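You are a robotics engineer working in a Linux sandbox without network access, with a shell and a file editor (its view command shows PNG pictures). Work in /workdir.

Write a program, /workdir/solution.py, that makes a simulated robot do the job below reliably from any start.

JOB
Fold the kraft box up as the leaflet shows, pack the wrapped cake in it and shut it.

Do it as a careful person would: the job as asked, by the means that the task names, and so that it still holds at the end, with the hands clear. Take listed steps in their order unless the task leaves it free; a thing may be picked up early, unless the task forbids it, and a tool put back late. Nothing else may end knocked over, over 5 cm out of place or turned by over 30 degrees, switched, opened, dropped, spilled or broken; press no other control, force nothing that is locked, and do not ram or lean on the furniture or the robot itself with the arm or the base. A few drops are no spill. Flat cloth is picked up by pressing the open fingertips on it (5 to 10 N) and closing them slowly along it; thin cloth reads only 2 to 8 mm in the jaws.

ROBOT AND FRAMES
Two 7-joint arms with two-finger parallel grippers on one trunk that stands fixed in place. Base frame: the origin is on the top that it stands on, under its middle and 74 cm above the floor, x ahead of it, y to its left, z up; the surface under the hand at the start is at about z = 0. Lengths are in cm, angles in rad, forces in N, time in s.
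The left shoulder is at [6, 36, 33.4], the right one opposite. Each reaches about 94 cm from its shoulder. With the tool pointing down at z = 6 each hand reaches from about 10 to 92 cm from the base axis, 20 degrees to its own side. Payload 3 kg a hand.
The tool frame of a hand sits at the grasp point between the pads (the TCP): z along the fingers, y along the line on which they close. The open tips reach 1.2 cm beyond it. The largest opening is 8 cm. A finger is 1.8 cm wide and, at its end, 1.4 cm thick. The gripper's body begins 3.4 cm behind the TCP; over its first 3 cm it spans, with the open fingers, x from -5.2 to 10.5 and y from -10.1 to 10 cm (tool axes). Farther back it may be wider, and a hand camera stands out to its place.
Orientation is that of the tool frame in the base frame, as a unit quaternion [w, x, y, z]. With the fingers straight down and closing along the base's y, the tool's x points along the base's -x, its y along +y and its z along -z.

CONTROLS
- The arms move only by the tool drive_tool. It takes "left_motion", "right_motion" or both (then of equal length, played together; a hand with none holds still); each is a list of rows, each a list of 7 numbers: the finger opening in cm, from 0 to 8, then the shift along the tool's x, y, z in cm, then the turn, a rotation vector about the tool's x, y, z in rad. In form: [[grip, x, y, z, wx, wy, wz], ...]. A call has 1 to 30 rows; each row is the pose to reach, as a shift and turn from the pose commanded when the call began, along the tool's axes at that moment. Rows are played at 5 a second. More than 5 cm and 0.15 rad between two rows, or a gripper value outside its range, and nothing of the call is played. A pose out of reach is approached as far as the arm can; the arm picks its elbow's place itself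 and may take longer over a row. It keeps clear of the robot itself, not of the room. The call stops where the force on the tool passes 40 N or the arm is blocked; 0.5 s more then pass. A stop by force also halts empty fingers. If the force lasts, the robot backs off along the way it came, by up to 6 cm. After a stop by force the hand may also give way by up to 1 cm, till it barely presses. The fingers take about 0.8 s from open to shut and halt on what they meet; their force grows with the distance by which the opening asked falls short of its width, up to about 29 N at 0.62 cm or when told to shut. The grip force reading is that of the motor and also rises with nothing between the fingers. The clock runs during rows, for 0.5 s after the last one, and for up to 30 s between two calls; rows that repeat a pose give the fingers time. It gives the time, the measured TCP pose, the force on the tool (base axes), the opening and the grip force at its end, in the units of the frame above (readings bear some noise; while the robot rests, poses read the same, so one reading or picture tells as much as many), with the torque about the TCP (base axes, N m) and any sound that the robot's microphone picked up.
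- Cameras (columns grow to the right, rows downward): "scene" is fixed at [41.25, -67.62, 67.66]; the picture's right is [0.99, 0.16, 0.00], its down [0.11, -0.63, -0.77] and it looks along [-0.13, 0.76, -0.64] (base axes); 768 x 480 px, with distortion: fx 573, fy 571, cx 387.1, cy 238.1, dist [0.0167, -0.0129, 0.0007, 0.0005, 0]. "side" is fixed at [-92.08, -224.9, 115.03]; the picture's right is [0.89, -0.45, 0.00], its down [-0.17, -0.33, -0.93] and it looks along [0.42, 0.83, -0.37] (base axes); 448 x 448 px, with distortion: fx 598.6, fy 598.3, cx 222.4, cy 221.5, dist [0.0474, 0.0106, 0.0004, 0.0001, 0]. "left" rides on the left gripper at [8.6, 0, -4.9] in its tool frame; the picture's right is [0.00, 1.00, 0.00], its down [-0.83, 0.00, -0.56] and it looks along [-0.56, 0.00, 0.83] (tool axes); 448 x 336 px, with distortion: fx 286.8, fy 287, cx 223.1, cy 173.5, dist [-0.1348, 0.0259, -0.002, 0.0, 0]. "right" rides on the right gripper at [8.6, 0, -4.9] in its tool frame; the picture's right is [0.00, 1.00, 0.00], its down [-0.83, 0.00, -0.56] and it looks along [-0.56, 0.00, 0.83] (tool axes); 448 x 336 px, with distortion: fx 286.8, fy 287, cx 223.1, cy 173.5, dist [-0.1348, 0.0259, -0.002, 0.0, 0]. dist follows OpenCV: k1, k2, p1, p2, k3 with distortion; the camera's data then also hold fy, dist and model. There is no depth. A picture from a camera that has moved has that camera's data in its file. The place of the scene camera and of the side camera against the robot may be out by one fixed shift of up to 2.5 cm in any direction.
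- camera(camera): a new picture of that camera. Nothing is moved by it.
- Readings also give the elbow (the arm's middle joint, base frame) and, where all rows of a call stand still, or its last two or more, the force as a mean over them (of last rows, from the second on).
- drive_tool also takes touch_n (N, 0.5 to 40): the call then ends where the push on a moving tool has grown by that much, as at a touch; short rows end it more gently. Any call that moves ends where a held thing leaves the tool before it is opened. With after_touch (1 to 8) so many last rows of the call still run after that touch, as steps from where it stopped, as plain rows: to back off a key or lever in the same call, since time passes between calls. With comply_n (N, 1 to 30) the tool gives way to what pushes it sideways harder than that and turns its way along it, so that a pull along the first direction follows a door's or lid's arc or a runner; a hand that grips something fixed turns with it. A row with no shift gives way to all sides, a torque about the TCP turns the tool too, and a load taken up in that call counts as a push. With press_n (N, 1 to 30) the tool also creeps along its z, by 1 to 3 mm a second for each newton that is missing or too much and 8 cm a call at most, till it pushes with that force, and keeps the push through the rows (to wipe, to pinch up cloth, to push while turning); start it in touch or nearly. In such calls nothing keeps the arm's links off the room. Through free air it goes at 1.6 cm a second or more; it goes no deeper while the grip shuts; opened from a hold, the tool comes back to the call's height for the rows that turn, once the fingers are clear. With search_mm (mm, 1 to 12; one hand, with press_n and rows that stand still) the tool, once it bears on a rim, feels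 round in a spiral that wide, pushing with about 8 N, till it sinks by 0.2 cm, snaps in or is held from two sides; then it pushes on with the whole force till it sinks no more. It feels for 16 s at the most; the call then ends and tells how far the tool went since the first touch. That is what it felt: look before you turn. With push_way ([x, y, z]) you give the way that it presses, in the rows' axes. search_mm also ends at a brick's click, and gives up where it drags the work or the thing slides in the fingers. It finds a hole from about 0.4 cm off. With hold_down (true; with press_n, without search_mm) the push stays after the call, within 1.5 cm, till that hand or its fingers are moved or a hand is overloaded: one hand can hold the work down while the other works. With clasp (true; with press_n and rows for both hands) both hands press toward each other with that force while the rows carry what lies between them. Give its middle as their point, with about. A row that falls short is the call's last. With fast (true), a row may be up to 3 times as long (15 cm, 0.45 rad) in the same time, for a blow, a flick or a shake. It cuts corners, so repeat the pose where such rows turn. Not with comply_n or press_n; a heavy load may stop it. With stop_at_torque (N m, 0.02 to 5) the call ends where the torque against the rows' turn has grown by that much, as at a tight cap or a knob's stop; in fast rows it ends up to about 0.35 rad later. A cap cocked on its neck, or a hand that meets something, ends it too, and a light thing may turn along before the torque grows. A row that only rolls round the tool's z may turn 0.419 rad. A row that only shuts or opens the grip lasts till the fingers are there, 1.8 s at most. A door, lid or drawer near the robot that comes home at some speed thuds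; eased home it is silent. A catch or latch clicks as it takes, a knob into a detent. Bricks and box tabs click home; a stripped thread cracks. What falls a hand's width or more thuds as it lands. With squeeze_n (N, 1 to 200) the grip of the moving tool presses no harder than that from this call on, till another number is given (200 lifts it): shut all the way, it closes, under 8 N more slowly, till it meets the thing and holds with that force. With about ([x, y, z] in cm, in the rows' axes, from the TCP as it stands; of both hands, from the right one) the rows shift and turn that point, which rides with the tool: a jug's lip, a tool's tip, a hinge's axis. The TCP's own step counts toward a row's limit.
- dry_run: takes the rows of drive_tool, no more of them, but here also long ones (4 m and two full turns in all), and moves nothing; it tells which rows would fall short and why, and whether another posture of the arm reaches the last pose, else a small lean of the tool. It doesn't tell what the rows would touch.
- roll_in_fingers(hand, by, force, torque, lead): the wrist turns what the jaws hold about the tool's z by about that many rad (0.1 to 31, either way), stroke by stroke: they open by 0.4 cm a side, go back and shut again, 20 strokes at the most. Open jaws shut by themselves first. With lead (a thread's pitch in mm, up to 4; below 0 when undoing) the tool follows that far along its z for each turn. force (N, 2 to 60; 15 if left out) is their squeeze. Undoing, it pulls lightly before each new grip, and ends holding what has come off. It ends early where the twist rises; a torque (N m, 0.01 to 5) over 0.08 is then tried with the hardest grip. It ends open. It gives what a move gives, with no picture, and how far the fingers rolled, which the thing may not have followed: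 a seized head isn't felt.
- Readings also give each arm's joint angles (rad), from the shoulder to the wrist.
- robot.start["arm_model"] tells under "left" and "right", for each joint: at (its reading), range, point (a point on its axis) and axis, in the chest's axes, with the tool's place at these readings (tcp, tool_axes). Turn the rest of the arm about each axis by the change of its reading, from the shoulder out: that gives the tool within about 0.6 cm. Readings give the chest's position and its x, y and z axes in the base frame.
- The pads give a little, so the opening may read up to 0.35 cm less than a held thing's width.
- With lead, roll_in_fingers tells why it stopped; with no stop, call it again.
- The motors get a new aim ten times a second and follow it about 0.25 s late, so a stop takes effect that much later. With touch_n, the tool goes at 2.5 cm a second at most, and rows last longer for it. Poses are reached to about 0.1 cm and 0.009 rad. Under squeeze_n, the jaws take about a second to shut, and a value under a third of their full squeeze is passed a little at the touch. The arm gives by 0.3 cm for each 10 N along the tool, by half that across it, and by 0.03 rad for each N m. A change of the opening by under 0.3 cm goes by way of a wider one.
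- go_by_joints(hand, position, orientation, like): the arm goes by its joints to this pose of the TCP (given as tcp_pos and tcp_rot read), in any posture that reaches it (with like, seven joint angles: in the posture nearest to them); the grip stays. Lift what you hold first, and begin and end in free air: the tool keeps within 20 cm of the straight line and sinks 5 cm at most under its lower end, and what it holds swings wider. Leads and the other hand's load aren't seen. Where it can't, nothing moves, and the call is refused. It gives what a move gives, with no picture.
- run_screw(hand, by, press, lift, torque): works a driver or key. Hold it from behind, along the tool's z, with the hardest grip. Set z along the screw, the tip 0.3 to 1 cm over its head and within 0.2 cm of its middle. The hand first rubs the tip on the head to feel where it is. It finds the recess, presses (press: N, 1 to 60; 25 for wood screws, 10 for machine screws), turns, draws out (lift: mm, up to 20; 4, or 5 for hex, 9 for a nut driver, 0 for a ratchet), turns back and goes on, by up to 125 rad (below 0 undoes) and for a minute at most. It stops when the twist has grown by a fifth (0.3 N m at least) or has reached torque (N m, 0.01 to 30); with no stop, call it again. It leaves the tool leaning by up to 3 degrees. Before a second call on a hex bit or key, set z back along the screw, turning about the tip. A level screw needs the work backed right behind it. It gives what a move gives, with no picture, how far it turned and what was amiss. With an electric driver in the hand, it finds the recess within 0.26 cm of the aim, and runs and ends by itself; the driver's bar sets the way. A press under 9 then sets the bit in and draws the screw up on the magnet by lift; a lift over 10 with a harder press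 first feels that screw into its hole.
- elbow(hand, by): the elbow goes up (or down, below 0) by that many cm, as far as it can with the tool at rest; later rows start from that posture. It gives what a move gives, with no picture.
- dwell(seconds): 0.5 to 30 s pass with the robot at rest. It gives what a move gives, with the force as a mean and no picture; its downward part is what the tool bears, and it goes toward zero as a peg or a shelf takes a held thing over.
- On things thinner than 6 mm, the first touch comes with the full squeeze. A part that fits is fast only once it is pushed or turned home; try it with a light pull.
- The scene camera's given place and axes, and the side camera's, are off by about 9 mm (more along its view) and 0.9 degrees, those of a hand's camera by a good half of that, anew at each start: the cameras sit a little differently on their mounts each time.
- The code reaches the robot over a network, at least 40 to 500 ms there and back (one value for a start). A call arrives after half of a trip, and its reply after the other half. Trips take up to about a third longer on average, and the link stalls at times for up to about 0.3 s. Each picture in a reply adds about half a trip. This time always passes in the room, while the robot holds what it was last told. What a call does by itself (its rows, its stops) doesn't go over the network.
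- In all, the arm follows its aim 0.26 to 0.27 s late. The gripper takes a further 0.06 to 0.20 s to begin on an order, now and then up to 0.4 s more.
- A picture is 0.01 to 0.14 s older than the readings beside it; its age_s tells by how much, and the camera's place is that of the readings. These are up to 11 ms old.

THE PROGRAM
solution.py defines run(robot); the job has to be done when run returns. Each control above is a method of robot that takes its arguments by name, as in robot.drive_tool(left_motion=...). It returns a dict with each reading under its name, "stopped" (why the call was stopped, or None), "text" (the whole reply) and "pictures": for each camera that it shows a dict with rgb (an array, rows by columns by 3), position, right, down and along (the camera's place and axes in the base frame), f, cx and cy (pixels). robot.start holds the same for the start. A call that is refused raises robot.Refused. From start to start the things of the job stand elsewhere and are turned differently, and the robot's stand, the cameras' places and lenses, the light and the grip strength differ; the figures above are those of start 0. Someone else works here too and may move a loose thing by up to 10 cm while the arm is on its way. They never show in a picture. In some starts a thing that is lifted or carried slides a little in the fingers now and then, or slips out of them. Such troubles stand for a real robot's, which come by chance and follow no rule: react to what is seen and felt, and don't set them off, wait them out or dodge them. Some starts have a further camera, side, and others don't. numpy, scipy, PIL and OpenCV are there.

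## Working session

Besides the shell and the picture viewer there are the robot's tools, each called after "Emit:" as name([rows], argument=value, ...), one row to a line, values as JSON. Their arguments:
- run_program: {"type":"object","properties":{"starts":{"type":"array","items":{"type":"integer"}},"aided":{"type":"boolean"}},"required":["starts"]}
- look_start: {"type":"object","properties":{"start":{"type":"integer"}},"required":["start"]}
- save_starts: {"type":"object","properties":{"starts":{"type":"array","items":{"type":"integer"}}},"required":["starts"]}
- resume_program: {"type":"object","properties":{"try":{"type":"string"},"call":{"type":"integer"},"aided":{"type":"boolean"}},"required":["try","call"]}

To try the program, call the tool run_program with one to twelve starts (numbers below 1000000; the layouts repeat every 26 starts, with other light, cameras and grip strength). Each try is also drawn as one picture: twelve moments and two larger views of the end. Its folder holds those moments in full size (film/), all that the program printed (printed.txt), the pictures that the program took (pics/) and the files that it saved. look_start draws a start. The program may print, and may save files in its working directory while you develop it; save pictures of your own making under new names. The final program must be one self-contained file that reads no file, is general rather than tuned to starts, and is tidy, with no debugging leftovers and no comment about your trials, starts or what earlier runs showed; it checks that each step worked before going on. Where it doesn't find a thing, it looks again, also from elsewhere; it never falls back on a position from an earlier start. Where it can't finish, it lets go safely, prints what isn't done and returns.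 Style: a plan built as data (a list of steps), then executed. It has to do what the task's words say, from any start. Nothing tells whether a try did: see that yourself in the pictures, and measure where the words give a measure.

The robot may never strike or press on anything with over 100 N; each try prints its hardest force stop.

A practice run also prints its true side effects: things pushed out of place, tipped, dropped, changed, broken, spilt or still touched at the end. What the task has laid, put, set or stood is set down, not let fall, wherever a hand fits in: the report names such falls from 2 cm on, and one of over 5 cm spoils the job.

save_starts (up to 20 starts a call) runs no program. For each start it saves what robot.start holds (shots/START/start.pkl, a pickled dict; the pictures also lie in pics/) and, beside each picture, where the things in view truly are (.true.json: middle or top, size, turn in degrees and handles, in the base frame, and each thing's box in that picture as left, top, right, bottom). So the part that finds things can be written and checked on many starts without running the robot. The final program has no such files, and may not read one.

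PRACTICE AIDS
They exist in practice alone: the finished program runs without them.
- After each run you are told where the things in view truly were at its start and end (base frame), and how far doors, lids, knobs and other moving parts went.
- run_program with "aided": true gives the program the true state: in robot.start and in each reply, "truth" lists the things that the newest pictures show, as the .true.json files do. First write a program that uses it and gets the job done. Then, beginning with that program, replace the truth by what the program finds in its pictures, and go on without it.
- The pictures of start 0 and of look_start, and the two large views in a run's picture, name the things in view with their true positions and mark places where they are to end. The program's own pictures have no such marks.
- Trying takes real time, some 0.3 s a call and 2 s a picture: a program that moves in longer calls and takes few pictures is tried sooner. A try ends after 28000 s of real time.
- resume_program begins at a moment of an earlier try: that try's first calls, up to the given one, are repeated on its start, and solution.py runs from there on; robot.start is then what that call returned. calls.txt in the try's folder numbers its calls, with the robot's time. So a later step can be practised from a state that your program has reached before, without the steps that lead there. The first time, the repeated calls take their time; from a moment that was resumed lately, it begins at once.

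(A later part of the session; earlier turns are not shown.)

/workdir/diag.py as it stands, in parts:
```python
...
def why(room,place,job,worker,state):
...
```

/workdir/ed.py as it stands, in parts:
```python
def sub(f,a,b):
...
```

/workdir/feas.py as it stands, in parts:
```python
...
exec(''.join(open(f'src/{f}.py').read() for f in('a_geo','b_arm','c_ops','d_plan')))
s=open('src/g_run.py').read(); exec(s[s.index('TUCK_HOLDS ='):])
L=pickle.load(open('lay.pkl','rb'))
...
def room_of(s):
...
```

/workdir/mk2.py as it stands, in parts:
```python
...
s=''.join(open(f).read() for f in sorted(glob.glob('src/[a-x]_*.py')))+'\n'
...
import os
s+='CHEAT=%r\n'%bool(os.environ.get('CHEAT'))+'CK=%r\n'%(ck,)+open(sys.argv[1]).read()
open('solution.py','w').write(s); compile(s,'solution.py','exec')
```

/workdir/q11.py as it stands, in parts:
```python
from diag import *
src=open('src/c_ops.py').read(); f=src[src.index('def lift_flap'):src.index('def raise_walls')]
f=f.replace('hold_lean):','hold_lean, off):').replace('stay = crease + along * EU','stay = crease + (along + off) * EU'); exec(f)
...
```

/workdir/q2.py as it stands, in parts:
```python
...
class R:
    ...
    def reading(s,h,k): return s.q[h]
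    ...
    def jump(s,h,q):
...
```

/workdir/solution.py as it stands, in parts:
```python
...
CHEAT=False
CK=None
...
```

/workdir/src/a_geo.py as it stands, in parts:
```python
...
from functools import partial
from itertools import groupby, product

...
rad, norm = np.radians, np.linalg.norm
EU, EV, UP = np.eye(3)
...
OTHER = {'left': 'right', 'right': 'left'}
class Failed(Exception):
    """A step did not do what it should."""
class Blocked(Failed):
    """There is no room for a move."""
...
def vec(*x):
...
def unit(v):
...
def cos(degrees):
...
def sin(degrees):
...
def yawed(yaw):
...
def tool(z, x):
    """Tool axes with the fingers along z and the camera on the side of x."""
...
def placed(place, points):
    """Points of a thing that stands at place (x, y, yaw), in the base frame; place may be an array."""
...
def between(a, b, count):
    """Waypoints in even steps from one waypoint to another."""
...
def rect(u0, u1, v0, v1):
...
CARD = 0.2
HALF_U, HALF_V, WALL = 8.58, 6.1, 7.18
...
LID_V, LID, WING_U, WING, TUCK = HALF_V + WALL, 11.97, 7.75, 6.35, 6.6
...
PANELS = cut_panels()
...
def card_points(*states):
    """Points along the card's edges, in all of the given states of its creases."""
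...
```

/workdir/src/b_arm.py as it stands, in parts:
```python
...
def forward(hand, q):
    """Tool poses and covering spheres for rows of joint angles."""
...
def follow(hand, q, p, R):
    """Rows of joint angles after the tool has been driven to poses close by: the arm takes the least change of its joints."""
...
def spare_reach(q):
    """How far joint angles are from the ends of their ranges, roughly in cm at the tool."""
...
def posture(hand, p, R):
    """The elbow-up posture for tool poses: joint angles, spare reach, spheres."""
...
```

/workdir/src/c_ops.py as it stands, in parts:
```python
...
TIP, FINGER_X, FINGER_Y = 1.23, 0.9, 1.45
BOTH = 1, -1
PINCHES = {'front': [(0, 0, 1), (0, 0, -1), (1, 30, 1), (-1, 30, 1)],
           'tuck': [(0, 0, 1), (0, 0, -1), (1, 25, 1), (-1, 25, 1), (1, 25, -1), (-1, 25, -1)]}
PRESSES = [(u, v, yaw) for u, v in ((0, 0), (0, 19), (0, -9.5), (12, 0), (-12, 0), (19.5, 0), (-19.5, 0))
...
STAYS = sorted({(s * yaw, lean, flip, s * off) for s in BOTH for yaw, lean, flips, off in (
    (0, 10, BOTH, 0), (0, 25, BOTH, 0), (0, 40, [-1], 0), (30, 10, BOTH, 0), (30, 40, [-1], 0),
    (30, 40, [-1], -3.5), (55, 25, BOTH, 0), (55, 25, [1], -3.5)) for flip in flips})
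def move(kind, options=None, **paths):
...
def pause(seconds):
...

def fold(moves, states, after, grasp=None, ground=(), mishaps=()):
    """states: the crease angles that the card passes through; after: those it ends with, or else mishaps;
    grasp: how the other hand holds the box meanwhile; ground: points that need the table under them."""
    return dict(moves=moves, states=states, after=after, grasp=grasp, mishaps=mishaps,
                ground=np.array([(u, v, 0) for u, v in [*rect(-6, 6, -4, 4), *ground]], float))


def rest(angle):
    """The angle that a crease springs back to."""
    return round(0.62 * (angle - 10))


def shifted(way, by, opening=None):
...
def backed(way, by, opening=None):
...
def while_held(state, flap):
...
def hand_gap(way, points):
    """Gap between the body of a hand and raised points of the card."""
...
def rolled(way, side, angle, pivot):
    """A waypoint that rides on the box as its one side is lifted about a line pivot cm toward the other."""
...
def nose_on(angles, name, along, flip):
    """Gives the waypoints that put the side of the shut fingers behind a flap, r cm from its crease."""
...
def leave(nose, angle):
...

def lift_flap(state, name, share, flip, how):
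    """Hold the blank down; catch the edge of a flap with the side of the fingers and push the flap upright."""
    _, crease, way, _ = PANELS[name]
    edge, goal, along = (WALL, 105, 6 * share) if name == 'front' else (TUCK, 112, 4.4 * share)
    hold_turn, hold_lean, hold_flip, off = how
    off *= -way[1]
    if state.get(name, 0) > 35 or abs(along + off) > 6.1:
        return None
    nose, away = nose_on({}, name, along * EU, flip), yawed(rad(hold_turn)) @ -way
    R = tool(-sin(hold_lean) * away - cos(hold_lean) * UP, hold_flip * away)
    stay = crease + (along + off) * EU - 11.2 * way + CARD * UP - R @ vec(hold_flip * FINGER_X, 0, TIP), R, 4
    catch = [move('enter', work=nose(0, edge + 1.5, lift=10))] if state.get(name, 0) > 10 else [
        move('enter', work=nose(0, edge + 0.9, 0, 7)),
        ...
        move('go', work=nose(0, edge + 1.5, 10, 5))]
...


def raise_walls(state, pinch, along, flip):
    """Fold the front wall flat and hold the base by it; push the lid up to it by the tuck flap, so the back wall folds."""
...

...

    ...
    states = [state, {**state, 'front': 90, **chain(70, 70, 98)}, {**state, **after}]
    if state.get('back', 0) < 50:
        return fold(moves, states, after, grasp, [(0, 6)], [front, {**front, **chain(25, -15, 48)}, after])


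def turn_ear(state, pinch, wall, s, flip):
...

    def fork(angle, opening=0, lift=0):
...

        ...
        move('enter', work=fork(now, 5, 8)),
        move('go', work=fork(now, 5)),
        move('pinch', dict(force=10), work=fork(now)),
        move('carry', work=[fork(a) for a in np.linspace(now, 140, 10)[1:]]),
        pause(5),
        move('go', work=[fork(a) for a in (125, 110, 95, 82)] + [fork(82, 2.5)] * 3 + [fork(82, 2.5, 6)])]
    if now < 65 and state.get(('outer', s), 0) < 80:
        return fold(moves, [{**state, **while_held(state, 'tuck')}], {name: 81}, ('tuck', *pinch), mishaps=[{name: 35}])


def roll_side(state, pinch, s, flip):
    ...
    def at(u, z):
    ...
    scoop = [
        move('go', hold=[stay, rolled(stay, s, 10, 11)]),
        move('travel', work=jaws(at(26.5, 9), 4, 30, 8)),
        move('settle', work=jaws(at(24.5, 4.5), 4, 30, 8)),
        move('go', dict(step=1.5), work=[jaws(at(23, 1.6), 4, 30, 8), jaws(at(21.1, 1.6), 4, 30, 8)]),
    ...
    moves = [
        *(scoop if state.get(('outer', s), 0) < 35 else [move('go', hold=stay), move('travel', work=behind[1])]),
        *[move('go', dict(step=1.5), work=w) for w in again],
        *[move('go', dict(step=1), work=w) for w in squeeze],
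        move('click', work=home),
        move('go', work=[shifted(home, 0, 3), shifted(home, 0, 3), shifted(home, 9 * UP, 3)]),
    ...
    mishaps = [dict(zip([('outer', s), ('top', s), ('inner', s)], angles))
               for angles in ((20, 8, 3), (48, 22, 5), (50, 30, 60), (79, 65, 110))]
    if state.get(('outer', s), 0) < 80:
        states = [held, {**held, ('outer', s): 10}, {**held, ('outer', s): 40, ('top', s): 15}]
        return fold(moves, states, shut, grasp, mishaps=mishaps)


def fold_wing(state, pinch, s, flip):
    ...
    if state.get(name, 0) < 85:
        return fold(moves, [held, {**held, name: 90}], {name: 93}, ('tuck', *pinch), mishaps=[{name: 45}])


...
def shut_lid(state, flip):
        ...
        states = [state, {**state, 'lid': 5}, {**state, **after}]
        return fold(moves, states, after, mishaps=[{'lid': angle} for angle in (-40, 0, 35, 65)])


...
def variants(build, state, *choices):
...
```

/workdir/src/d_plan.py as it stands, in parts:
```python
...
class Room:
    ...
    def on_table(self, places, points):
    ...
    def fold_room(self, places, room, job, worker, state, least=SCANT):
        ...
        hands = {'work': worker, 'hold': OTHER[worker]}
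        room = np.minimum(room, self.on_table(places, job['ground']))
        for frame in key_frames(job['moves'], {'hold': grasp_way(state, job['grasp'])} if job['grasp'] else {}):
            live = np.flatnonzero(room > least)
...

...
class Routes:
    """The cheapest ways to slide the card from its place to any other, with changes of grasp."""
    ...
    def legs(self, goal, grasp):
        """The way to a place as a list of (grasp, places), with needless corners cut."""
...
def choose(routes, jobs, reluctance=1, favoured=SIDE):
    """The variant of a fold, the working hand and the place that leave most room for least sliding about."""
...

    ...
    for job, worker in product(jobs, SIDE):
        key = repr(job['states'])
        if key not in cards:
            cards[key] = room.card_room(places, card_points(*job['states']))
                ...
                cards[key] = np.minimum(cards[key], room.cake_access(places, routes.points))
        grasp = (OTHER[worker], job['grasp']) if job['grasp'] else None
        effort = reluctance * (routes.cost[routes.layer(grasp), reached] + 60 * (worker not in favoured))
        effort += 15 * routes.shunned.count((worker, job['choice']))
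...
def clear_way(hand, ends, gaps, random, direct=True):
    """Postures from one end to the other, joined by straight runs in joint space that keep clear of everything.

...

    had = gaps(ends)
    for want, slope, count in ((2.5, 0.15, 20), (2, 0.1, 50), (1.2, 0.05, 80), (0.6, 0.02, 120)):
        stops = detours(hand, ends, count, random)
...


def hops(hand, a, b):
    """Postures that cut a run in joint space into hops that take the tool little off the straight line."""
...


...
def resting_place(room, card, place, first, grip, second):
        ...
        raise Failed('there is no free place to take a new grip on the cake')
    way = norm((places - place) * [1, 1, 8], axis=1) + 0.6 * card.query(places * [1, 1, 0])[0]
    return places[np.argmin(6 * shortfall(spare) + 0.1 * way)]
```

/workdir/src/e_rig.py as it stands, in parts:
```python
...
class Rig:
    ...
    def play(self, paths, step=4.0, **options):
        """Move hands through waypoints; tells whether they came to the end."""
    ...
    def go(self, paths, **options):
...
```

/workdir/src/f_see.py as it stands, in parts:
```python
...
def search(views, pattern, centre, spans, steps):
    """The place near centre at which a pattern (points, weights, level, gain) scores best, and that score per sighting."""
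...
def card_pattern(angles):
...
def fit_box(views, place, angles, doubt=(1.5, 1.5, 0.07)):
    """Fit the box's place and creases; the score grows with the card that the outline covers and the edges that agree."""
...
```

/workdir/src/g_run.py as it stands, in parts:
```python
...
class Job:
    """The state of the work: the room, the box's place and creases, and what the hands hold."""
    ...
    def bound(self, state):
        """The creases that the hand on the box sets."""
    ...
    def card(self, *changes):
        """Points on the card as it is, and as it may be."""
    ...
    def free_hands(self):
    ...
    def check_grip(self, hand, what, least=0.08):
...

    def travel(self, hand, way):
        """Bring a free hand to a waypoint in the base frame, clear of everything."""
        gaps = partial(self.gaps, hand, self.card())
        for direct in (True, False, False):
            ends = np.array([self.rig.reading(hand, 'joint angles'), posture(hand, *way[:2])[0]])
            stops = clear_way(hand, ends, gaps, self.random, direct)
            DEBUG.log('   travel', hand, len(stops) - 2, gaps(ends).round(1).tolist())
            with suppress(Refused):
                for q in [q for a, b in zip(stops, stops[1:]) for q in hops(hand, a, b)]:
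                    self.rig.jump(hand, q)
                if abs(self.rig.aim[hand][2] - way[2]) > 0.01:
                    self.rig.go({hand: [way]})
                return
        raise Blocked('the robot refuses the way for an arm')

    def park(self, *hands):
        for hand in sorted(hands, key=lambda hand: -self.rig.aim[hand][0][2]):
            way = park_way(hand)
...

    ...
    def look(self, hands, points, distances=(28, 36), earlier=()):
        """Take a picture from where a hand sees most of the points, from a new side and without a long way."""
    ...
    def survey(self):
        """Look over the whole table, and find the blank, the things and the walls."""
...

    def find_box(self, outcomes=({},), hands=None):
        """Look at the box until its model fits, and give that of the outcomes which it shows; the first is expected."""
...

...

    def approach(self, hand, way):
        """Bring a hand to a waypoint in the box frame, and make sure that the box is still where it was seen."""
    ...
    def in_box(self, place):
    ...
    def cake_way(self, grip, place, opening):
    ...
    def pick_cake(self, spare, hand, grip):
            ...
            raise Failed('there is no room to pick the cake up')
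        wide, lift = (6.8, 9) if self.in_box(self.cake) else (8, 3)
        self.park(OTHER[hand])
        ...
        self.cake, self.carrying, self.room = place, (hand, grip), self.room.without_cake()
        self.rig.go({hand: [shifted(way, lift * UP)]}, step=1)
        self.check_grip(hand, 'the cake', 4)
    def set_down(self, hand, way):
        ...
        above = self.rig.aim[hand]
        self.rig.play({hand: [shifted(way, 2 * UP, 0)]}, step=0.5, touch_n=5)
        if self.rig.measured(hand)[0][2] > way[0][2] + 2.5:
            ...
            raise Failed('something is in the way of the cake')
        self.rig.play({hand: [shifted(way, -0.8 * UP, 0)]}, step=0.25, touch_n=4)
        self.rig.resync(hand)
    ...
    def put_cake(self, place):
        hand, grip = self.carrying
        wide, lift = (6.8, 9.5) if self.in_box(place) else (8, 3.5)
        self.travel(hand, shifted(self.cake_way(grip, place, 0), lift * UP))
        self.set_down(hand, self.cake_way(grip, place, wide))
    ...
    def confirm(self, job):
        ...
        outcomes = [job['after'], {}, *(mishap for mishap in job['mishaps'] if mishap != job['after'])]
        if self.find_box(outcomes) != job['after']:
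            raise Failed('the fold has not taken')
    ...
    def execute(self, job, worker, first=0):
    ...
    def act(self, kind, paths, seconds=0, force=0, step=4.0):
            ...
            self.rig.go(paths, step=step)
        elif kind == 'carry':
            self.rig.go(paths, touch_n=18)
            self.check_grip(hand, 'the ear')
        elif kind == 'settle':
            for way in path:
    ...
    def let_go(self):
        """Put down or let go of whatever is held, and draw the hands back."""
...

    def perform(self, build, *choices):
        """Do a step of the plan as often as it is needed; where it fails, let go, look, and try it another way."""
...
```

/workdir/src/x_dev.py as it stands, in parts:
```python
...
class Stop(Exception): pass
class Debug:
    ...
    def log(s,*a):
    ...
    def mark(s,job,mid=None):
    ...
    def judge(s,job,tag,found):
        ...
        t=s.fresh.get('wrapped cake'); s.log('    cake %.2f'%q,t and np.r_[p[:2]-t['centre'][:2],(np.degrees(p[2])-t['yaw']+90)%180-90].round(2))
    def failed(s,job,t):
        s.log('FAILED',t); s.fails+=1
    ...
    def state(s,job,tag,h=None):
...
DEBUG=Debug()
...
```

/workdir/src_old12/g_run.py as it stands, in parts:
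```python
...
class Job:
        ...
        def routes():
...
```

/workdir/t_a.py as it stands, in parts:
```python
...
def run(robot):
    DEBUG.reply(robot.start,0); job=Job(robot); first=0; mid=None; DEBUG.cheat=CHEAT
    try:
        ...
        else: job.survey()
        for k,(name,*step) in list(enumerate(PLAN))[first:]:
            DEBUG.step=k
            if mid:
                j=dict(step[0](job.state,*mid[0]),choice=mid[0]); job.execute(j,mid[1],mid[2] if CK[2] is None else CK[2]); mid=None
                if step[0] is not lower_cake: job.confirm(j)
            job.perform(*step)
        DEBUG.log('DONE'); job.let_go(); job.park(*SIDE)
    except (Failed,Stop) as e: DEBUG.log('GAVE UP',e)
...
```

```bash
cd /workdir && cat > /tmp/e2.py <<'E'
from ed import *
f='src/c_ops.py'
between(f,"def fold(moves","def rest(",'''def fold(moves, states, after, grasp=None, ground=FOOTING, void=(), mishaps=(), trust=0.04):
    """states: the crease angles that the card passes through; after: those it ends with, or else mishaps;
    grasp: how the other hand holds the box meanwhile; ground, void: points that must and must not be over the table;
    trust: how much it counts for the outcome that the moves went through."""
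    ground, void = (np.array([(*point[:2], 0) for point in points], float) for points in (ground, void))
    return dict(moves=moves, states=states, after=after, grasp=grasp, ground=ground, void=void, mishaps=mishaps, trust=trust)


''')
sub(f,"BOTH = 1, -1\n","BOTH = 1, -1\nFOOTING = rect(-6, 6, -4, 4)\n")
between(f,"def lift_flap(","def raise_walls(",'''def lift_flap(state, name, share, flip, how, overhang):
    """Hold the blank down and push a flap upright with the side of the fingers. They get under its edge
    where it juts out over the table or is raised already; else they first draw it up by pushing on it."""
    _, crease, way, _ = PANELS[name]
    edge, goal, along = (WALL, 105, 6 * share) if name == 'front' else (TUCK, 112, 4.4 * share)
    hold_turn, hold_lean, hold_flip, off = how
    off *= -way[1]
    if 'back' in state or state.get(name, 0) > 35 or abs(along + off) > 6.1 or overhang and name != 'front':
        return None
    nose, away = nose_on({}, name, along * EU, flip), yawed(rad(hold_turn)) @ -way
    R = tool(-sin(hold_lean) * away - cos(hold_lean) * UP, hold_flip * away)
    stay = crease + (along + off) * EU - 11.2 * way + CARD * UP - R @ vec(hold_flip * FINGER_X, 0, TIP), R, 4
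    ground, void, force = [*FOOTING, crease + 3 * way, crease - 12 * way], [], 12
    if overhang:
        ground, void = rect(-6, 6, 2, 6), [crease + 4.5 * way + (along + 1.5 * s) * EU for s in BOTH]
        under = [nose(-15, edge + 2, 40), nose(-13, edge - 0.4, 40), nose(-6, edge - 0.6, 38), nose(2, edge - 0.6, 34)]
        start = [move('enter', work=nose(0, edge + 2.5, 40, 6)), move('feel', dict(force=10), work=under)]
    elif state.get(name, 0) > 10:
        start = [move('enter', work=nose(0, edge + 1.5, lift=10)), move('go', work=nose(9, edge + 1.2))]
    else:
        force, start = 27, [
            move('enter', work=nose(0, edge + 0.9, 0, 7)),
            move('settle', work=[nose(0, edge + 0.8, 0, lift) for lift in (0.7, 0.25, 0.05)]),
            move('catch', dict(force=12.5), work=nose(0, edge - 0.65, 0, 0.05)),
            move('go', work=[nose(a, edge - 0.65, 0, 0.05) for a in np.linspace(7, 42, 6)]),
            move('go', work=[nose(0, edge + 1.5, 10, 5), nose(9, edge + 1.2)])]
    over = [nose(a, np.interp(a, [9, 50, 100], [edge - 0.6, edge - 2, 3.8]), np.interp(a, [9, 35], [22 + 9 * overhang, 22]))
            for a in np.linspace(9, goal, goal // 7)]
    moves = [move('enter', hold=shifted(stay, 7 * UP)), move('press', dict(force=force), hold=stay), *start,
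             move('go', work=over), pause(4), leave(nose, goal), move('go', hold=shifted(stay, 8 * UP))]
    states = [{**state, name: a} for a in (0, 45, 90, goal)]
    if hand_gap(stay, card_points(*states[1:])) > 0.8:
        return fold(moves, states[:3], {name: rest(goal)}, None, ground, void, [{name: 22}])


''')
sub(f,"""    if state.get('back', 0) < 50:
        return fold(moves, states, after, grasp, [(0, 6)], [front,""","""    if state.get('back', 0) < 50 and all(state.get((name, s), 0) < 65 for name in ('front ear', 'back ear') for s in BOTH):
        return fold(moves, states, after, grasp, [*FOOTING, (0, 6)], mishaps=[front,""")
sub(f,"""        move('carry', work=[fork(a) for a in np.linspace(now, 140, 10)[1:]]),
""","""        move('feel', dict(force=18), work=[fork(a) for a in np.linspace(now, 140, 10)[1:]]),
        move('check', work=[]),
""")
sub(f,"""        move('go', work=fork(now, 5)),
""","""        move('feel', dict(force=10), work=fork(now, 5)),
""")
sub(f,"""        return fold(moves, [{**state, **while_held(state, 'tuck')}], {name: 81}, ('tuck', *pinch), mishaps=[{name: 35}])
""","""        states = [{**state, **while_held(state, 'tuck')}]
        return fold(moves, states, {name: 81}, ('tuck', *pinch), mishaps=[{name: 35}, {name: 81}], trust=0.4)
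""")
sub(f,"""        move('go', hold=[stay, rolled(stay, s, 10, 11)]),
        move('travel', work=jaws(at(26.5, 9), 4, 30, 8)),
""","""        move('go', hold=stay),
        move('travel', work=jaws(at(26.5, 9), 4, 30, 8)),
        move('go', hold=rolled(stay, s, 10, 11)),
""")
sub(f,"""               for angles in ((20, 8, 3), (48, 22, 5), (50, 30, 60), (79, 65, 110))]
""","""               for angles in ((2, 30, 0), (20, 8, 3), (48, 22, 5), (50, 30, 60), (79, 65, 110))]
    mishaps[0].update({(ear, s): 64 for ear in ('front ear', 'back ear')})  # an ear that has sprung out keeps the wall down
""")
sub(f,"return fold(moves, states, shut, grasp, mishaps=mishaps)","return fold(moves, states, shut, grasp, mishaps=mishaps, trust=0.6)")
sub(f,"mishaps=[{name: 45}])","mishaps=[{name: 45}, {name: 93}])")
sub(f,"mishaps=[{'lid': angle} for angle in (-40, 0, 35, 65)])","mishaps=[*({'lid': angle} for angle in (-40, 0, 35, 65)), after])")
f='src/d_plan.py'
sub(f,"""        room = np.minimum(room, self.on_table(places, job['ground']))
""","""        room = np.minimum.reduce([room, self.on_table(places, job['ground']),
                                  *(-self.on_table(places, point[None]) for point in job['void'])])
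""")
sub(f,"""        key = repr(job['states'])
""","""        key, grasp = repr(job['states']), (OTHER[worker], job['grasp']) if job['grasp'] else None
        if grasp and grasp not in routes.grasps:
            continue
""")
sub(f,"""        grasp = (OTHER[worker], job['grasp']) if job['grasp'] else None
        effort""","""        effort""")
sub(f,"for want, slope, count in ((2.5, 0.15, 20),","for want, slope, count in ((4, 0.2, 20), (2.5, 0.15, 30),")
sub(f,"def hops(hand",'''def doorstep(hand, q, gaps):
    """A posture with more room about it than q, from which the tool can be driven straight to where it is at q."""
    p, R, _ = forward(hand, q[None])
    ways = unit(np.array([way for way in product((-1, 0, 1), repeat=3) if any(way)]))
    Q, free, least, best = np.tile(q, (len(ways), 1)), True, np.minimum(gaps(q[None]), 2) - 0.2, (-np.inf, q)
    for distance in range(2, 13, 2):
        Q = follow(hand, Q, p + distance * ways, R)
        room, miss = gaps(Q), norm(forward(hand, Q)[0] - p - distance * ways, axis=1)
        free &= (room > least).all(1) & (spare_reach(Q) > 0) & (miss < 0.2)
        worth = np.where(free, np.minimum(room.min(1), 5) - 0.1 * distance, -np.inf)
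        if worth.max() > best[0]:
            best = worth.max(), Q[worth.argmax()]
    return best[1]


def hops(hand''')
sub(f,"""card.query(places * [1, 1, 0])[0]
""","""card.query(places * [1, 1, 0])[0] + 150 * (places[:, 0] < 4)
""")
f='src/g_run.py'
between(f,"    def travel(self","    def park(",'''    def travel(self, hand, way):
        """Bring a free hand to a waypoint in the base frame, clear of everything; into a tight place it goes in a straight line."""
        gaps, goal = partial(self.gaps, hand, self.card()), posture(hand, *way[:2])[0]
        for n in range(4):
            tight = n % 2 or gaps(goal[None])[0, 0] < 2
            ends = np.array([self.rig.reading(hand, 'joint angles'), doorstep(hand, goal, gaps) if tight else goal])
            stops = clear_way(hand, ends, gaps, self.random, direct=n < 2)
            DEBUG.log('   travel', hand, len(stops) - 2, gaps(ends).round(1).tolist(), 'tight' * bool(tight))
            with suppress(Refused):
                for q in [q for a, b in zip(stops, stops[1:]) for q in hops(hand, a, b)]:
                    self.rig.jump(hand, q)
                if tight or abs(self.rig.aim[hand][2] - way[2]) > 0.01:
                    self.rig.go({hand: [way]}, step=2)
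                return
        raise Blocked('the robot refuses the way for an arm')

''')
between(f,"    def find_box(self","    def approach(",'''    def find_box(self, outcomes=({},), hands=None, trust=0.04):
        """Look at the box until its model fits, and give that of the outcomes which it shows; the first is expected."""
        def nearest(found):
            return np.argmin([sum(abs(a - angles.get(name, 0)) for name, a in found['angles'].items()) for angles in rivals])

        DEBUG.tag = 'find'
        rivals = [self.angles(outcome) for outcome in outcomes]
        points, views = placed(self.place, card_points(*rivals)), []
        for distances, lead in (((28, 36, 48), 0.1), ((28, 36, 48), 0.06), ((42, 52), 0), ((45, 55, 65), 0)):
            views = [*views[-1:], self.look(hands or self.free_hands(), points, distances, views)]
            fits = [fit_box(views, self.place, angles) for angles in rivals]
            if max(found['agreement'] for found in fits) < 0.8:
                fits += [fit_box(views, search(views, card_pattern(angles), self.place, (14, 14, 0.7), (2, 2, rad(8)))[0], angles)
                         for angles in rivals]
            for found in fits[::len(rivals)]:
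                found['score'] += trust
            best = max(fits, key=lambda found: found['score'])
            DEBUG.fits(self, fits, best)
            clear = all(found['score'] <= best['score'] - lead for found in fits if nearest(found) != nearest(best))
            if clear and best['agreement'] > 0.65 and best['spread'] < 0.6:
                self.state.update(outcome := outcomes[nearest(best)])
                self.adopt(best)
                return outcome
        raise Failed('the box was not seen clearly')

    def adopt(self, found):
        """Take over the place of a fit, and the angles of the free flaps that are yet to be grasped."""
        self.place = found['place']
        for name, angle in self.state.items():
            if name in ('front', 'back', 'lid', 'tuck') and name not in self.bound(self.state):
                self.state[name] = round(found['angles'][name])
            elif name[0] in ('front ear', 'back ear') and angle < 65:
                self.state[name] = min(round(found['angles'][name]), 64)
        DEBUG.judge(self, DEBUG.tag, found)

''')
sub(f,"self.find_box(outcomes) != job['after']","self.find_box(outcomes, trust=job['trust']) != job['after']")
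sub(f,"""        elif kind == 'carry':
            self.rig.go(paths, touch_n=18)
            self.check_grip(hand, 'the ear')
""","""        elif kind == 'feel':
            self.rig.go(paths, touch_n=force)
        elif kind == 'check':
            self.check_grip(hand, 'the ear')
""")
sub(f,"self.rig.go({hand: [shifted(way, lift * UP)]}, step=1)","self.rig.go({hand: [backed(way, lift)]}, step=1)")
sub(f,"(6.8, 9) if self.in_box(self.cake) else (8, 3)","(6.8, 9) if self.in_box(self.cake) else (8, 4)")
sub(f,"(6.8, 9.5) if self.in_box(place) else (8, 3.5)","(6.8, 9.5) if self.in_box(place) else (8, 4)")
sub(f,"self.travel(hand, shifted(self.cake_way(grip, place, 0), lift * UP))","self.travel(hand, backed(self.cake_way(grip, place, 0), lift))")
sub(f,"self.rig.play({hand: [shifted(way, 2 * UP, 0)]}, step=0.5, touch_n=5)","self.rig.play({hand: [backed(way, 2, 0)]}, step=0.5, touch_n=5)")
sub(f,"self.rig.play({hand: [shifted(way, -0.8 * UP, 0)]}, step=0.25, touch_n=4)","self.rig.play({hand: [backed(way, -0.9, 0)]}, step=0.25, touch_n=4)")
between(f,"    def perform(self",None,'''    def undone(self, plan):
        """The plan from its first step that is still to be done."""
        return list(dropwhile(lambda step: not variants(step[1], self.state, *step[2:]), plan))

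    def perform(self, plan):
        """Do the first step that is due, till none is; where one fails, let go, look, and try it another way."""
        trouble = None
        for _ in range(ROUNDS):
            try:
                if trouble:
                    self.let_go()
                    self.find_box([{}, *self.mishaps])
                trouble, self.attempt, self.mishaps = None, None, ()
                if not (steps := self.undone(plan)):
                    return
                _, build, *choices = steps[0]
                DEBUG.mark(self)
                DEBUG.log('CK', DEBUG.n, build.__name__, self.state)
                DEBUG.check(build)
                (self.pack if build is lower_cake else self.crease)(build, choices)
            except Failed as failure:
                DEBUG.failed(self, failure)
                trouble = failure
                self.shunned.append(self.attempt)
        raise trouble or Failed('the folds do not stay')


ROUNDS = 34
TUCK_HOLDS = PINCHES['tuck']
PLAN = [
    ('lift the tuck flap and the front wall', lift_flap, ('tuck', 'front'), (0, 0.5, -0.5, 1, -1), BOTH, STAYS, (True, False)),
    ('raise the front and back walls', raise_walls, TUCK_HOLDS, (-3.5, 3.5), BOTH),
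    ('turn the four ears in', turn_ear, TUCK_HOLDS, ('front', 'back'), BOTH, BOTH),
    ('roll the side walls over the ears', roll_side, TUCK_HOLDS, BOTH, BOTH),
    ('pack the cake', lower_cake, BOTH),
    ("fold the lid's wings", fold_wing, TUCK_HOLDS, BOTH, BOTH),
    ('shut the lid', shut_lid, BOTH)]


def run(robot):
    job = Job(robot)
    try:
        job.survey()
        job.perform(PLAN)
    except Failed as trouble:
        print(f'Stopped, as {trouble}. Not done: {"; ".join(step[0] for step in job.undone(PLAN))}.')
    for last in (job.let_go, partial(job.park, 'left'), partial(job.park, 'right')):
        try:
            last()
        except Failed as trouble:
            print(f'A hand is not drawn back, as {trouble}.')
''')
sub('src/a_geo.py',"import groupby, product","import dropwhile, groupby, product")
sub('src/x_dev.py',"    def failed(s,job,t):","    until=None\n    def check(s,build):\n        if build.__name__==s.until: s.log('REACHED'); raise Stop()\n    def failed(s,job,t):")
sub('t_a.py',"""        for k,(name,*step) in list(enumerate(PLAN))[first:]:
            DEBUG.step=k
            if mid:
                j=dict(step[0](job.state,*mid[0]),choice=mid[0]); job.execute(j,mid[1],mid[2] if CK[2] is None else CK[2]); mid=None
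                if step[0] is not lower_cake: job.confirm(j)
            job.perform(*step)
""","""        if mid:
            build=job.undone(PLAN)[0][1]; j=dict(build(job.state,*mid[0]),choice=mid[0]); job.execute(j,mid[1],mid[2] if CK[2] is None else CK[2])
            if build is not lower_cake: job.confirm(j)
        job.perform(PLAN)
""")
sub('t_a.py',"DEBUG.cheat=CHEAT","DEBUG.cheat=CHEAT; DEBUG.until=UNTIL")
sub('mk2.py',"s+='CHEAT=","s+='UNTIL=%r\\n'%os.environ.get('UNTIL')+'CHEAT=")
E
PYTHONPATH=. python3 /tmp/e2.py; cat chain.py diag.py
```

```text
from diag import *
def nearest(r,jobs):
    out=[]
    for job,w in product(jobs,SIDE):
        g=(OTHER[w],job['grasp']) if job['grasp'] else None
        live=np.flatnonzero(np.isfinite(r.cost[r.layer(g)]))
        if len(live):
            sp=r.room.fold_room(r.places[live],r.room.card_room(r.places[live],card_points(*job['states'])),job,w,r.state,-4); i=sp.argmax(); out.append((sp[i],r.places[live[i]],job,w))
    out.sort(key=lambda x:-x[0])
    return ''.join('\n      %.1f %s %s %s %s'%(sp,(p*[1,1,57.3]).round(),w,j['choice'],why(r.room,p,j,w,r.state)) for sp,p,j,w in out[:2])+' least %.1f card %.1f'%(r.least,r.card_room(r.places[r.start][None])[0])
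N=int(sys.argv[1])
for s in map(int,sys.argv[2:]):
    room,place=room_of(s); state={}; held=None; print('==',s,place[:2],np.degrees(place[2]).round()); T=time.process_time(); takes=0
    for _,b,*ch in PLAN[:N]:
      while variants(b,state,*ch):
        r=Routes(room,place,state,held); jobs=variants(b,state,*ch); name=b.__name__
        try: job,w,legs,spare=choose(r,jobs); place=legs[-1][1][-1] if legs else place
        except Failed: print(name,'NONE',np.isfinite(r.cost[0]).sum(),nearest(r,jobs)); job=jobs[0]; state={**state,**job['after']}; held=None; continue
        takes+=sum(g!=held for g,p in legs)
        print('%-10s %-5s %s spare %.1f'%(name,w,np.r_[place[:2],np.degrees(wrap(place[2]))].round(),spare),job['choice'],[(g[0][0]+str(g[1][0])[0],len(p)) for g,p in legs],why(room,place,job,w,state) if spare<1.3 else '',flush=True)
        state={**state,**job['after']}; held=(OTHER[w],job['grasp']) if job['grasp'] else None
        if b is lower_cake: room=room.without_cake()
    print('takes',takes,'cpu %.0f'%(time.process_time()-T))
from feas import *
def why(room,place,job,worker,state):
    hands={'work':worker,'hold':OTHER[worker]}; P=place[None]; out={}
    def put(k,v): out[k]=min(out.get(k,99),round(float(v),1))
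    pts=card_points(*job['states']); X=placed(P,pts)
    put('card/things',0.6+0.8*room.things_gap(X).min()); put('card/body',1+0.8*body_gap(X[:,pts[:,2]>0.5]).min(initial=99)); put('table',room.on_table(P,job['ground'])[0])
    for fr in key_frames(job['moves'],{'hold':grasp_way(state,job['grasp'])} if job['grasp'] else {}):
        S=dict(room.parked)
        for r,w in fr.items():
            h=hands[r]; q,sp,s=posture(h,*posed(place,*w[:2])); S[h]=s
            m=np.minimum((q-LOWEST)*LEVER,(HIGHEST-q)*LEVER)
            put(r+(' q%d'%(m.argmin()+1) if m.min()<sp+1e-6 else ' swing'),sp)
            b=(body_gap(s,SIDE[h])-RADII)[:-2]; put(r+' body%d'%b.argmin(),b.min()); put(r+' things',(room.things_gap(s)-RADII).min())
        put('arms',arm_gap(S['left'],S['right'],RADII+SWAY))
    return {k:v for k,v in sorted(out.items(),key=lambda x:x[1]) if v<min(out.values())+1.2}
def draw(room,place,state,name,extra=()):
    im=np.full((700,900,3),255,np.uint8); px=lambda P:np.c_[450-5*np.atleast_2d(P)[:,1],420-5*np.atleast_2d(P)[:,0]].astype(np.int32)
    for s in (1,-1): cv2.circle(im,tuple(map(int,px(vec(6,36*s))[0])),46,(0,0,0))
    cv2.circle(im,(450,420),27,(0,0,0))
    for e in room.edges: cv2.line(im,(0,420-5*e),(900,420-5*e),(150,150,150))
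    for pl_,sz,c in ((room.tray,TRAY,(0,150,0)),(room.leaflet,LEAFLET,(200,0,0))):
        cv2.polylines(im,[px(placed(pl_,np.pad(rect(-sz[0]/2,sz[0]/2,-sz[1]/2,sz[1]/2),((0,0),(0,1)))))],True,c)
    for p,c in ((place,(0,100,200)),*extra):
        for k in folded(state).values(): cv2.polylines(im,[px(placed(p,k))],True,c)
    return im
if __name__=='__main__':
  ims=[]
  for s in map(int,sys.argv[1:]):
    room,place=room_of(s); state={'front':59,'tuck':63}
    G=np.stack(np.meshgrid(np.arange(-4,41,2.),np.arange(-31,31,2.),rad(np.arange(0,360,10)),indexing='ij'),-1).reshape(-1,3)
    jobs=variants(raise_walls,state,*PLAN[2][1:]); card=room.card_room(G,card_points(*jobs[0]['states'])); res=[]
    for job,w in product(jobs,SIDE):
        sp=room.fold_room(G,card,job,w,-1,state); i=sp.argmax(); res.append((sp[i],G[i],job,w))
    res.sort(key=lambda r:-r[0]); print('==',s)
    for sp,p,job,w in res[:4]: print('  %.1f'%sp,(p*[1,1,57.3]).round(),w,job['choice'],why(room,p,job,w,state))
    ims.append(draw(room,place,state,s,[(res[0][1],(0,0,255))])[100:600,100:800])
  while len(ims)%2: ims.append(0*ims[0])
  cv2.imwrite('pics/diag.png',np.vstack([np.hstack(ims[i:i+2]) for i in range(0,len(ims),2)]))
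```

```bash
cd /workdir && cat feas.py | head -30; cat > first.py <<'E'
from diag import *
t=time.time(); jobs=variants(lift_flap,{},*PLAN[0][2:]); print(len(jobs),'%.1f s'%(time.time()-t))
for s in map(int,sys.argv[1:]):
    room,place=room_of(s); t=time.time(); r=Routes(room,place,{},None)
    try: job,w,legs,spare=choose(r,jobs); p=legs[-1][1][-1] if legs else place
    except Failed: print(s,'NONE'); continue
    print(s,(place*[1,1,57.3]).round(),'->',(p*[1,1,57.3]).round(),w,job['choice'],'spare %.1f'%spare,len(legs),why(room,p,job,w,{}) if spare<1.5 else '','%.0fs'%(time.time()-t),flush=True)
E
(python3 first.py 2 7 10 12 23 4 5 6 8 11 15 17 19 > f1.txt 2>&1 &) ; python3 first.py 20 22 25 0 1 3 9 13 14 16 18 21 24; sleep 20; cat f1.txt
```

```text
import sys,time,pickle
exec(''.join(open(f'src/{f}.py').read() for f in('a_geo','b_arm','c_ops','d_plan')))
s=open('src/g_run.py').read(); exec(s[s.index('TUCK_HOLDS ='):])
L=pickle.load(open('lay.pkl','rb'))
def pl(t): return vec(t[0][0],t[0][1],rad(t[2]))
def room_of(s):
    l=L[s]; b=pl(l['kraft box']); c=pl(l['wrapped cake'])
    if 'box leaflet' in l: lf=pl(l['box leaflet']); back=placed(lf,np.pad(rect(-21,21,-9.65,9.65),((0,0),(0,1))))[:,0].max(); e=(back-78,back); lo,hi=-85,back
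    else: lf=vec(b[0]-44,b[1],rad(90)); e=(-42,{10:29,8:35,15:35,20:35}.get(s,31)); lo,hi=lf[0]-10,85
    return Room((lo,-max(67,-c[1]+16)),(hi,max(67,c[1]+16)),e,{'leaflet':(lf,LEAFLET),'tray':(c,TRAY),'cake':(c,CAKE+TRAY_FLOOR*UP)}),b
if __name__=='__main__':
  N=int(sys.argv[1])
  for s in map(int,sys.argv[2:]):
    room,place=room_of(s); state={}; held=None; print('==',s,place[:2],np.degrees(place[2]).round())
    for b,*ch in PLAN[:N]:
        t=time.time(); r=Routes(room,place,state,held); t1=time.time(); jobs=variants(b,state,*ch); name=b.__name__
        try: job,w,legs,place,spare=choose(r,jobs)
        except Failed: print(name,'NONE',np.isfinite(r.cost[0]).sum()); job=jobs[0]; state={**state,**job['after']}; held=None; continue
        print('%-10s %-5s %s spare %.1f'%(name,w,np.r_[place[:2],np.degrees(wrap(place[2]))].round(),spare),job['choice'],[(g[0][0]+str(g[1][0])[0],*g[1][1:],len(p)) for g,p in legs],'%.0f+%.0fs'%(t1-t,time.time()-t1),flush=True)
        state={**state,**job['after']}; held=(OTHER[w],job['grasp']) if job['grasp'] else None
348 4.1 s
20 [ 19.  21. 101.] -> [ 23.   5. 101.] left ('front', 0, 1, (30, 40, -1, -3.5), False) spare 1.1 1 {'hold body3': 1.1, 'arms': 2.1} 5s
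22 [ 11.  18. 100.] -> [ 21.  -2. 100.] left ('front', -1, 1, (30, 40, -1, 0), False) spare 0.8 1 {'hold q4': 0.8, 'arms': 1.2, 'table': 1.3, 'hold body3': 1.4, 'hold body2': 1.8} 4s
25 [ 14.  18. 113.] -> [ 20.   0. 113.] left ('front', -1, 1, (0, 40, -1, 0), False) spare 1.3 1 {'hold body3': 1.3, 'arms': 2.2, 'hold q4': 2.4} 4s
0 [ 13.  13. -93.] -> [  7.  17. -93.] left ('tuck', 0.5, -1, (55, 25, 1, -3.5), False) spare 1.5 1  3s
1 [ 18. -20. -99.] -> [ 10. -20. -99.] right ('tuck', 0, -1, (-55, 25, 1, 3.5), False) spare 1.2 1 {'arms': 1.2, 'hold body22': 1.5} 4s
3 [ 14.   6. -97.] -> [  4.   8. -97.] right ('tuck', 0.5, 1, (-30, 40, -1, 3.5), False) spare 1.7 1  3s
9 [ 18.   9. -59.] -> [ 18.   9. -59.] left ('tuck', -1, 1, (0, 25, 1, 0), False) spare 2.2 0  2s
13 [ 13. -15. -96.] -> [  5.   9. -96.] right ('tuck', 1, 1, (-30, 40, -1, 3.5), False) spare 1.6 1  6s
14 [ 10.  18. -57.] -> [ 14.  30. -57.] left ('tuck', 0, 1, (30, 40, -1, -3.5), False) spare 1.1 1 {'hold body3': 1.1, 'work things': 1.1, 'arms': 1.4} 2s
16 [ 13.  16. -79.] -> [  7.  20. -79.] left ('tuck', -1, -1, (55, 25, 1, -3.5), False) spare 0.7 1 {'hold body22': 0.7, 'work things': 0.7, 'arms': 1.1, 'hold body10': 1.1, 'work q4': 1.4} 3s
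18 [ 13.  18. -74.] -> [  9.  18. -74.] left ('tuck', -1, -1, (55, 25, 1, -3.5), False) spare 1.2 1 {'arms': 1.2, 'work things': 1.4, 'hold body22': 1.8} 3s
21 [ 17.  17. -82.] -> [  9.  23. -82.] left ('tuck', 0, -1, (55, 25, 1, -3.5), False) spare 1.2 1 {'hold body22': 1.2, 'arms': 1.2, 'work things': 1.5} 3s
24 NONE
348 4.1 s
2 [ 11. -18. 115.] -> [ 21. -12. 115.] right ('front', -1, 1, (-30, 40, -1, 3.5), False) spare 0.4 1 {'hold swing': 0.4, 'arms': 0.4, 'card/things': 0.9, 'hold body22': 1.0, 'table': 1.5} 1s
7 [ 11. -17. 100.] -> [ 21. -15. 100.] right ('front', 0, -1, (-55, 25, 1, 3.5), False) spare -0.3 1 {'arms': -0.1, 'card/things': 0.6, 'hold body15': 1.0} 2s
10 [ 10. -15.  87.] -> [ 18. -15.  87.] right ('front', 1, 1, (-55, 25, -1, 0), False) spare 0.1 1 {'hold q6': 0.1, 'hold body16': 0.7} 3s
12 [ 13.  15. 104.] -> [ 21.  -3. 104.] left ('front', -1, 1, (0, 40, -1, 0), False) spare 0.3 1 {'hold q4': 0.3} 4s
23 [ 13. -19. 109.] -> [ 19. -15. 109.] left ('front', 0, 1, (-30, 40, -1, 3.5), False) spare -0.3 1 {'hold q4': -0.3, 'hold body19': -0.2, 'hold swing': 0.1, 'arms': 0.7} 1s
4 [ 14. -17.  62.] -> [ 22. -15.  62.] right ('front', 0.5, 1, (30, 40, -1, 0), False) spare 0.8 1 {'hold swing': 0.9, 'hold body22': 0.9, 'table': 1.4} 3s
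5 [13. 17. 72.] -> [21.  1. 72.] right ('front', 1, 1, (0, 40, -1, 0), False) spare 1.0 2 {'table': 1.0, 'hold q4': 1.9} 4s
6 [10. 19. 60.] -> [22.  1. 60.] right ('front', 1, 1, (0, 40, -1, 0), False) spare 1.6 2  4s
8 [19. 24. 94.] -> [25. -0. 94.] left ('front', 0, 1, (30, 40, -1, -3.5), False) spare 1.3 1 {'table': 1.3, 'arms': 1.9, 'hold body3': 2.3} 5s
11 [  9. -18.  98.] -> [ 21. -14.  98.] right ('front', 0, 1, (-55, 25, 1, 3.5), False) spare 0.6 1 {'hold body15': 0.6, 'card/things': 0.8, 'arms': 0.9, 'table': 1.3} 2s
15 [20. 27. 88.] -> [24. 11. 88.] right ('front', -1, 1, (-30, 40, -1, 3.5), False) spare 1.6 1  5s
17 [  8. -18.  51.] -> [ 22. -20.  51.] right ('front', 1, 1, (-55, 25, 1, 0), False) spare 2.0 1  3s
19 [ 13. -17.  56.] -> [21. -9. 56.] right ('front', 1, 1, (0, 40, -1, 0), False) spare 1.3 1 {'hold body17': 1.3, 'card/things': 1.6, 'arms': 2.2} 3s
```

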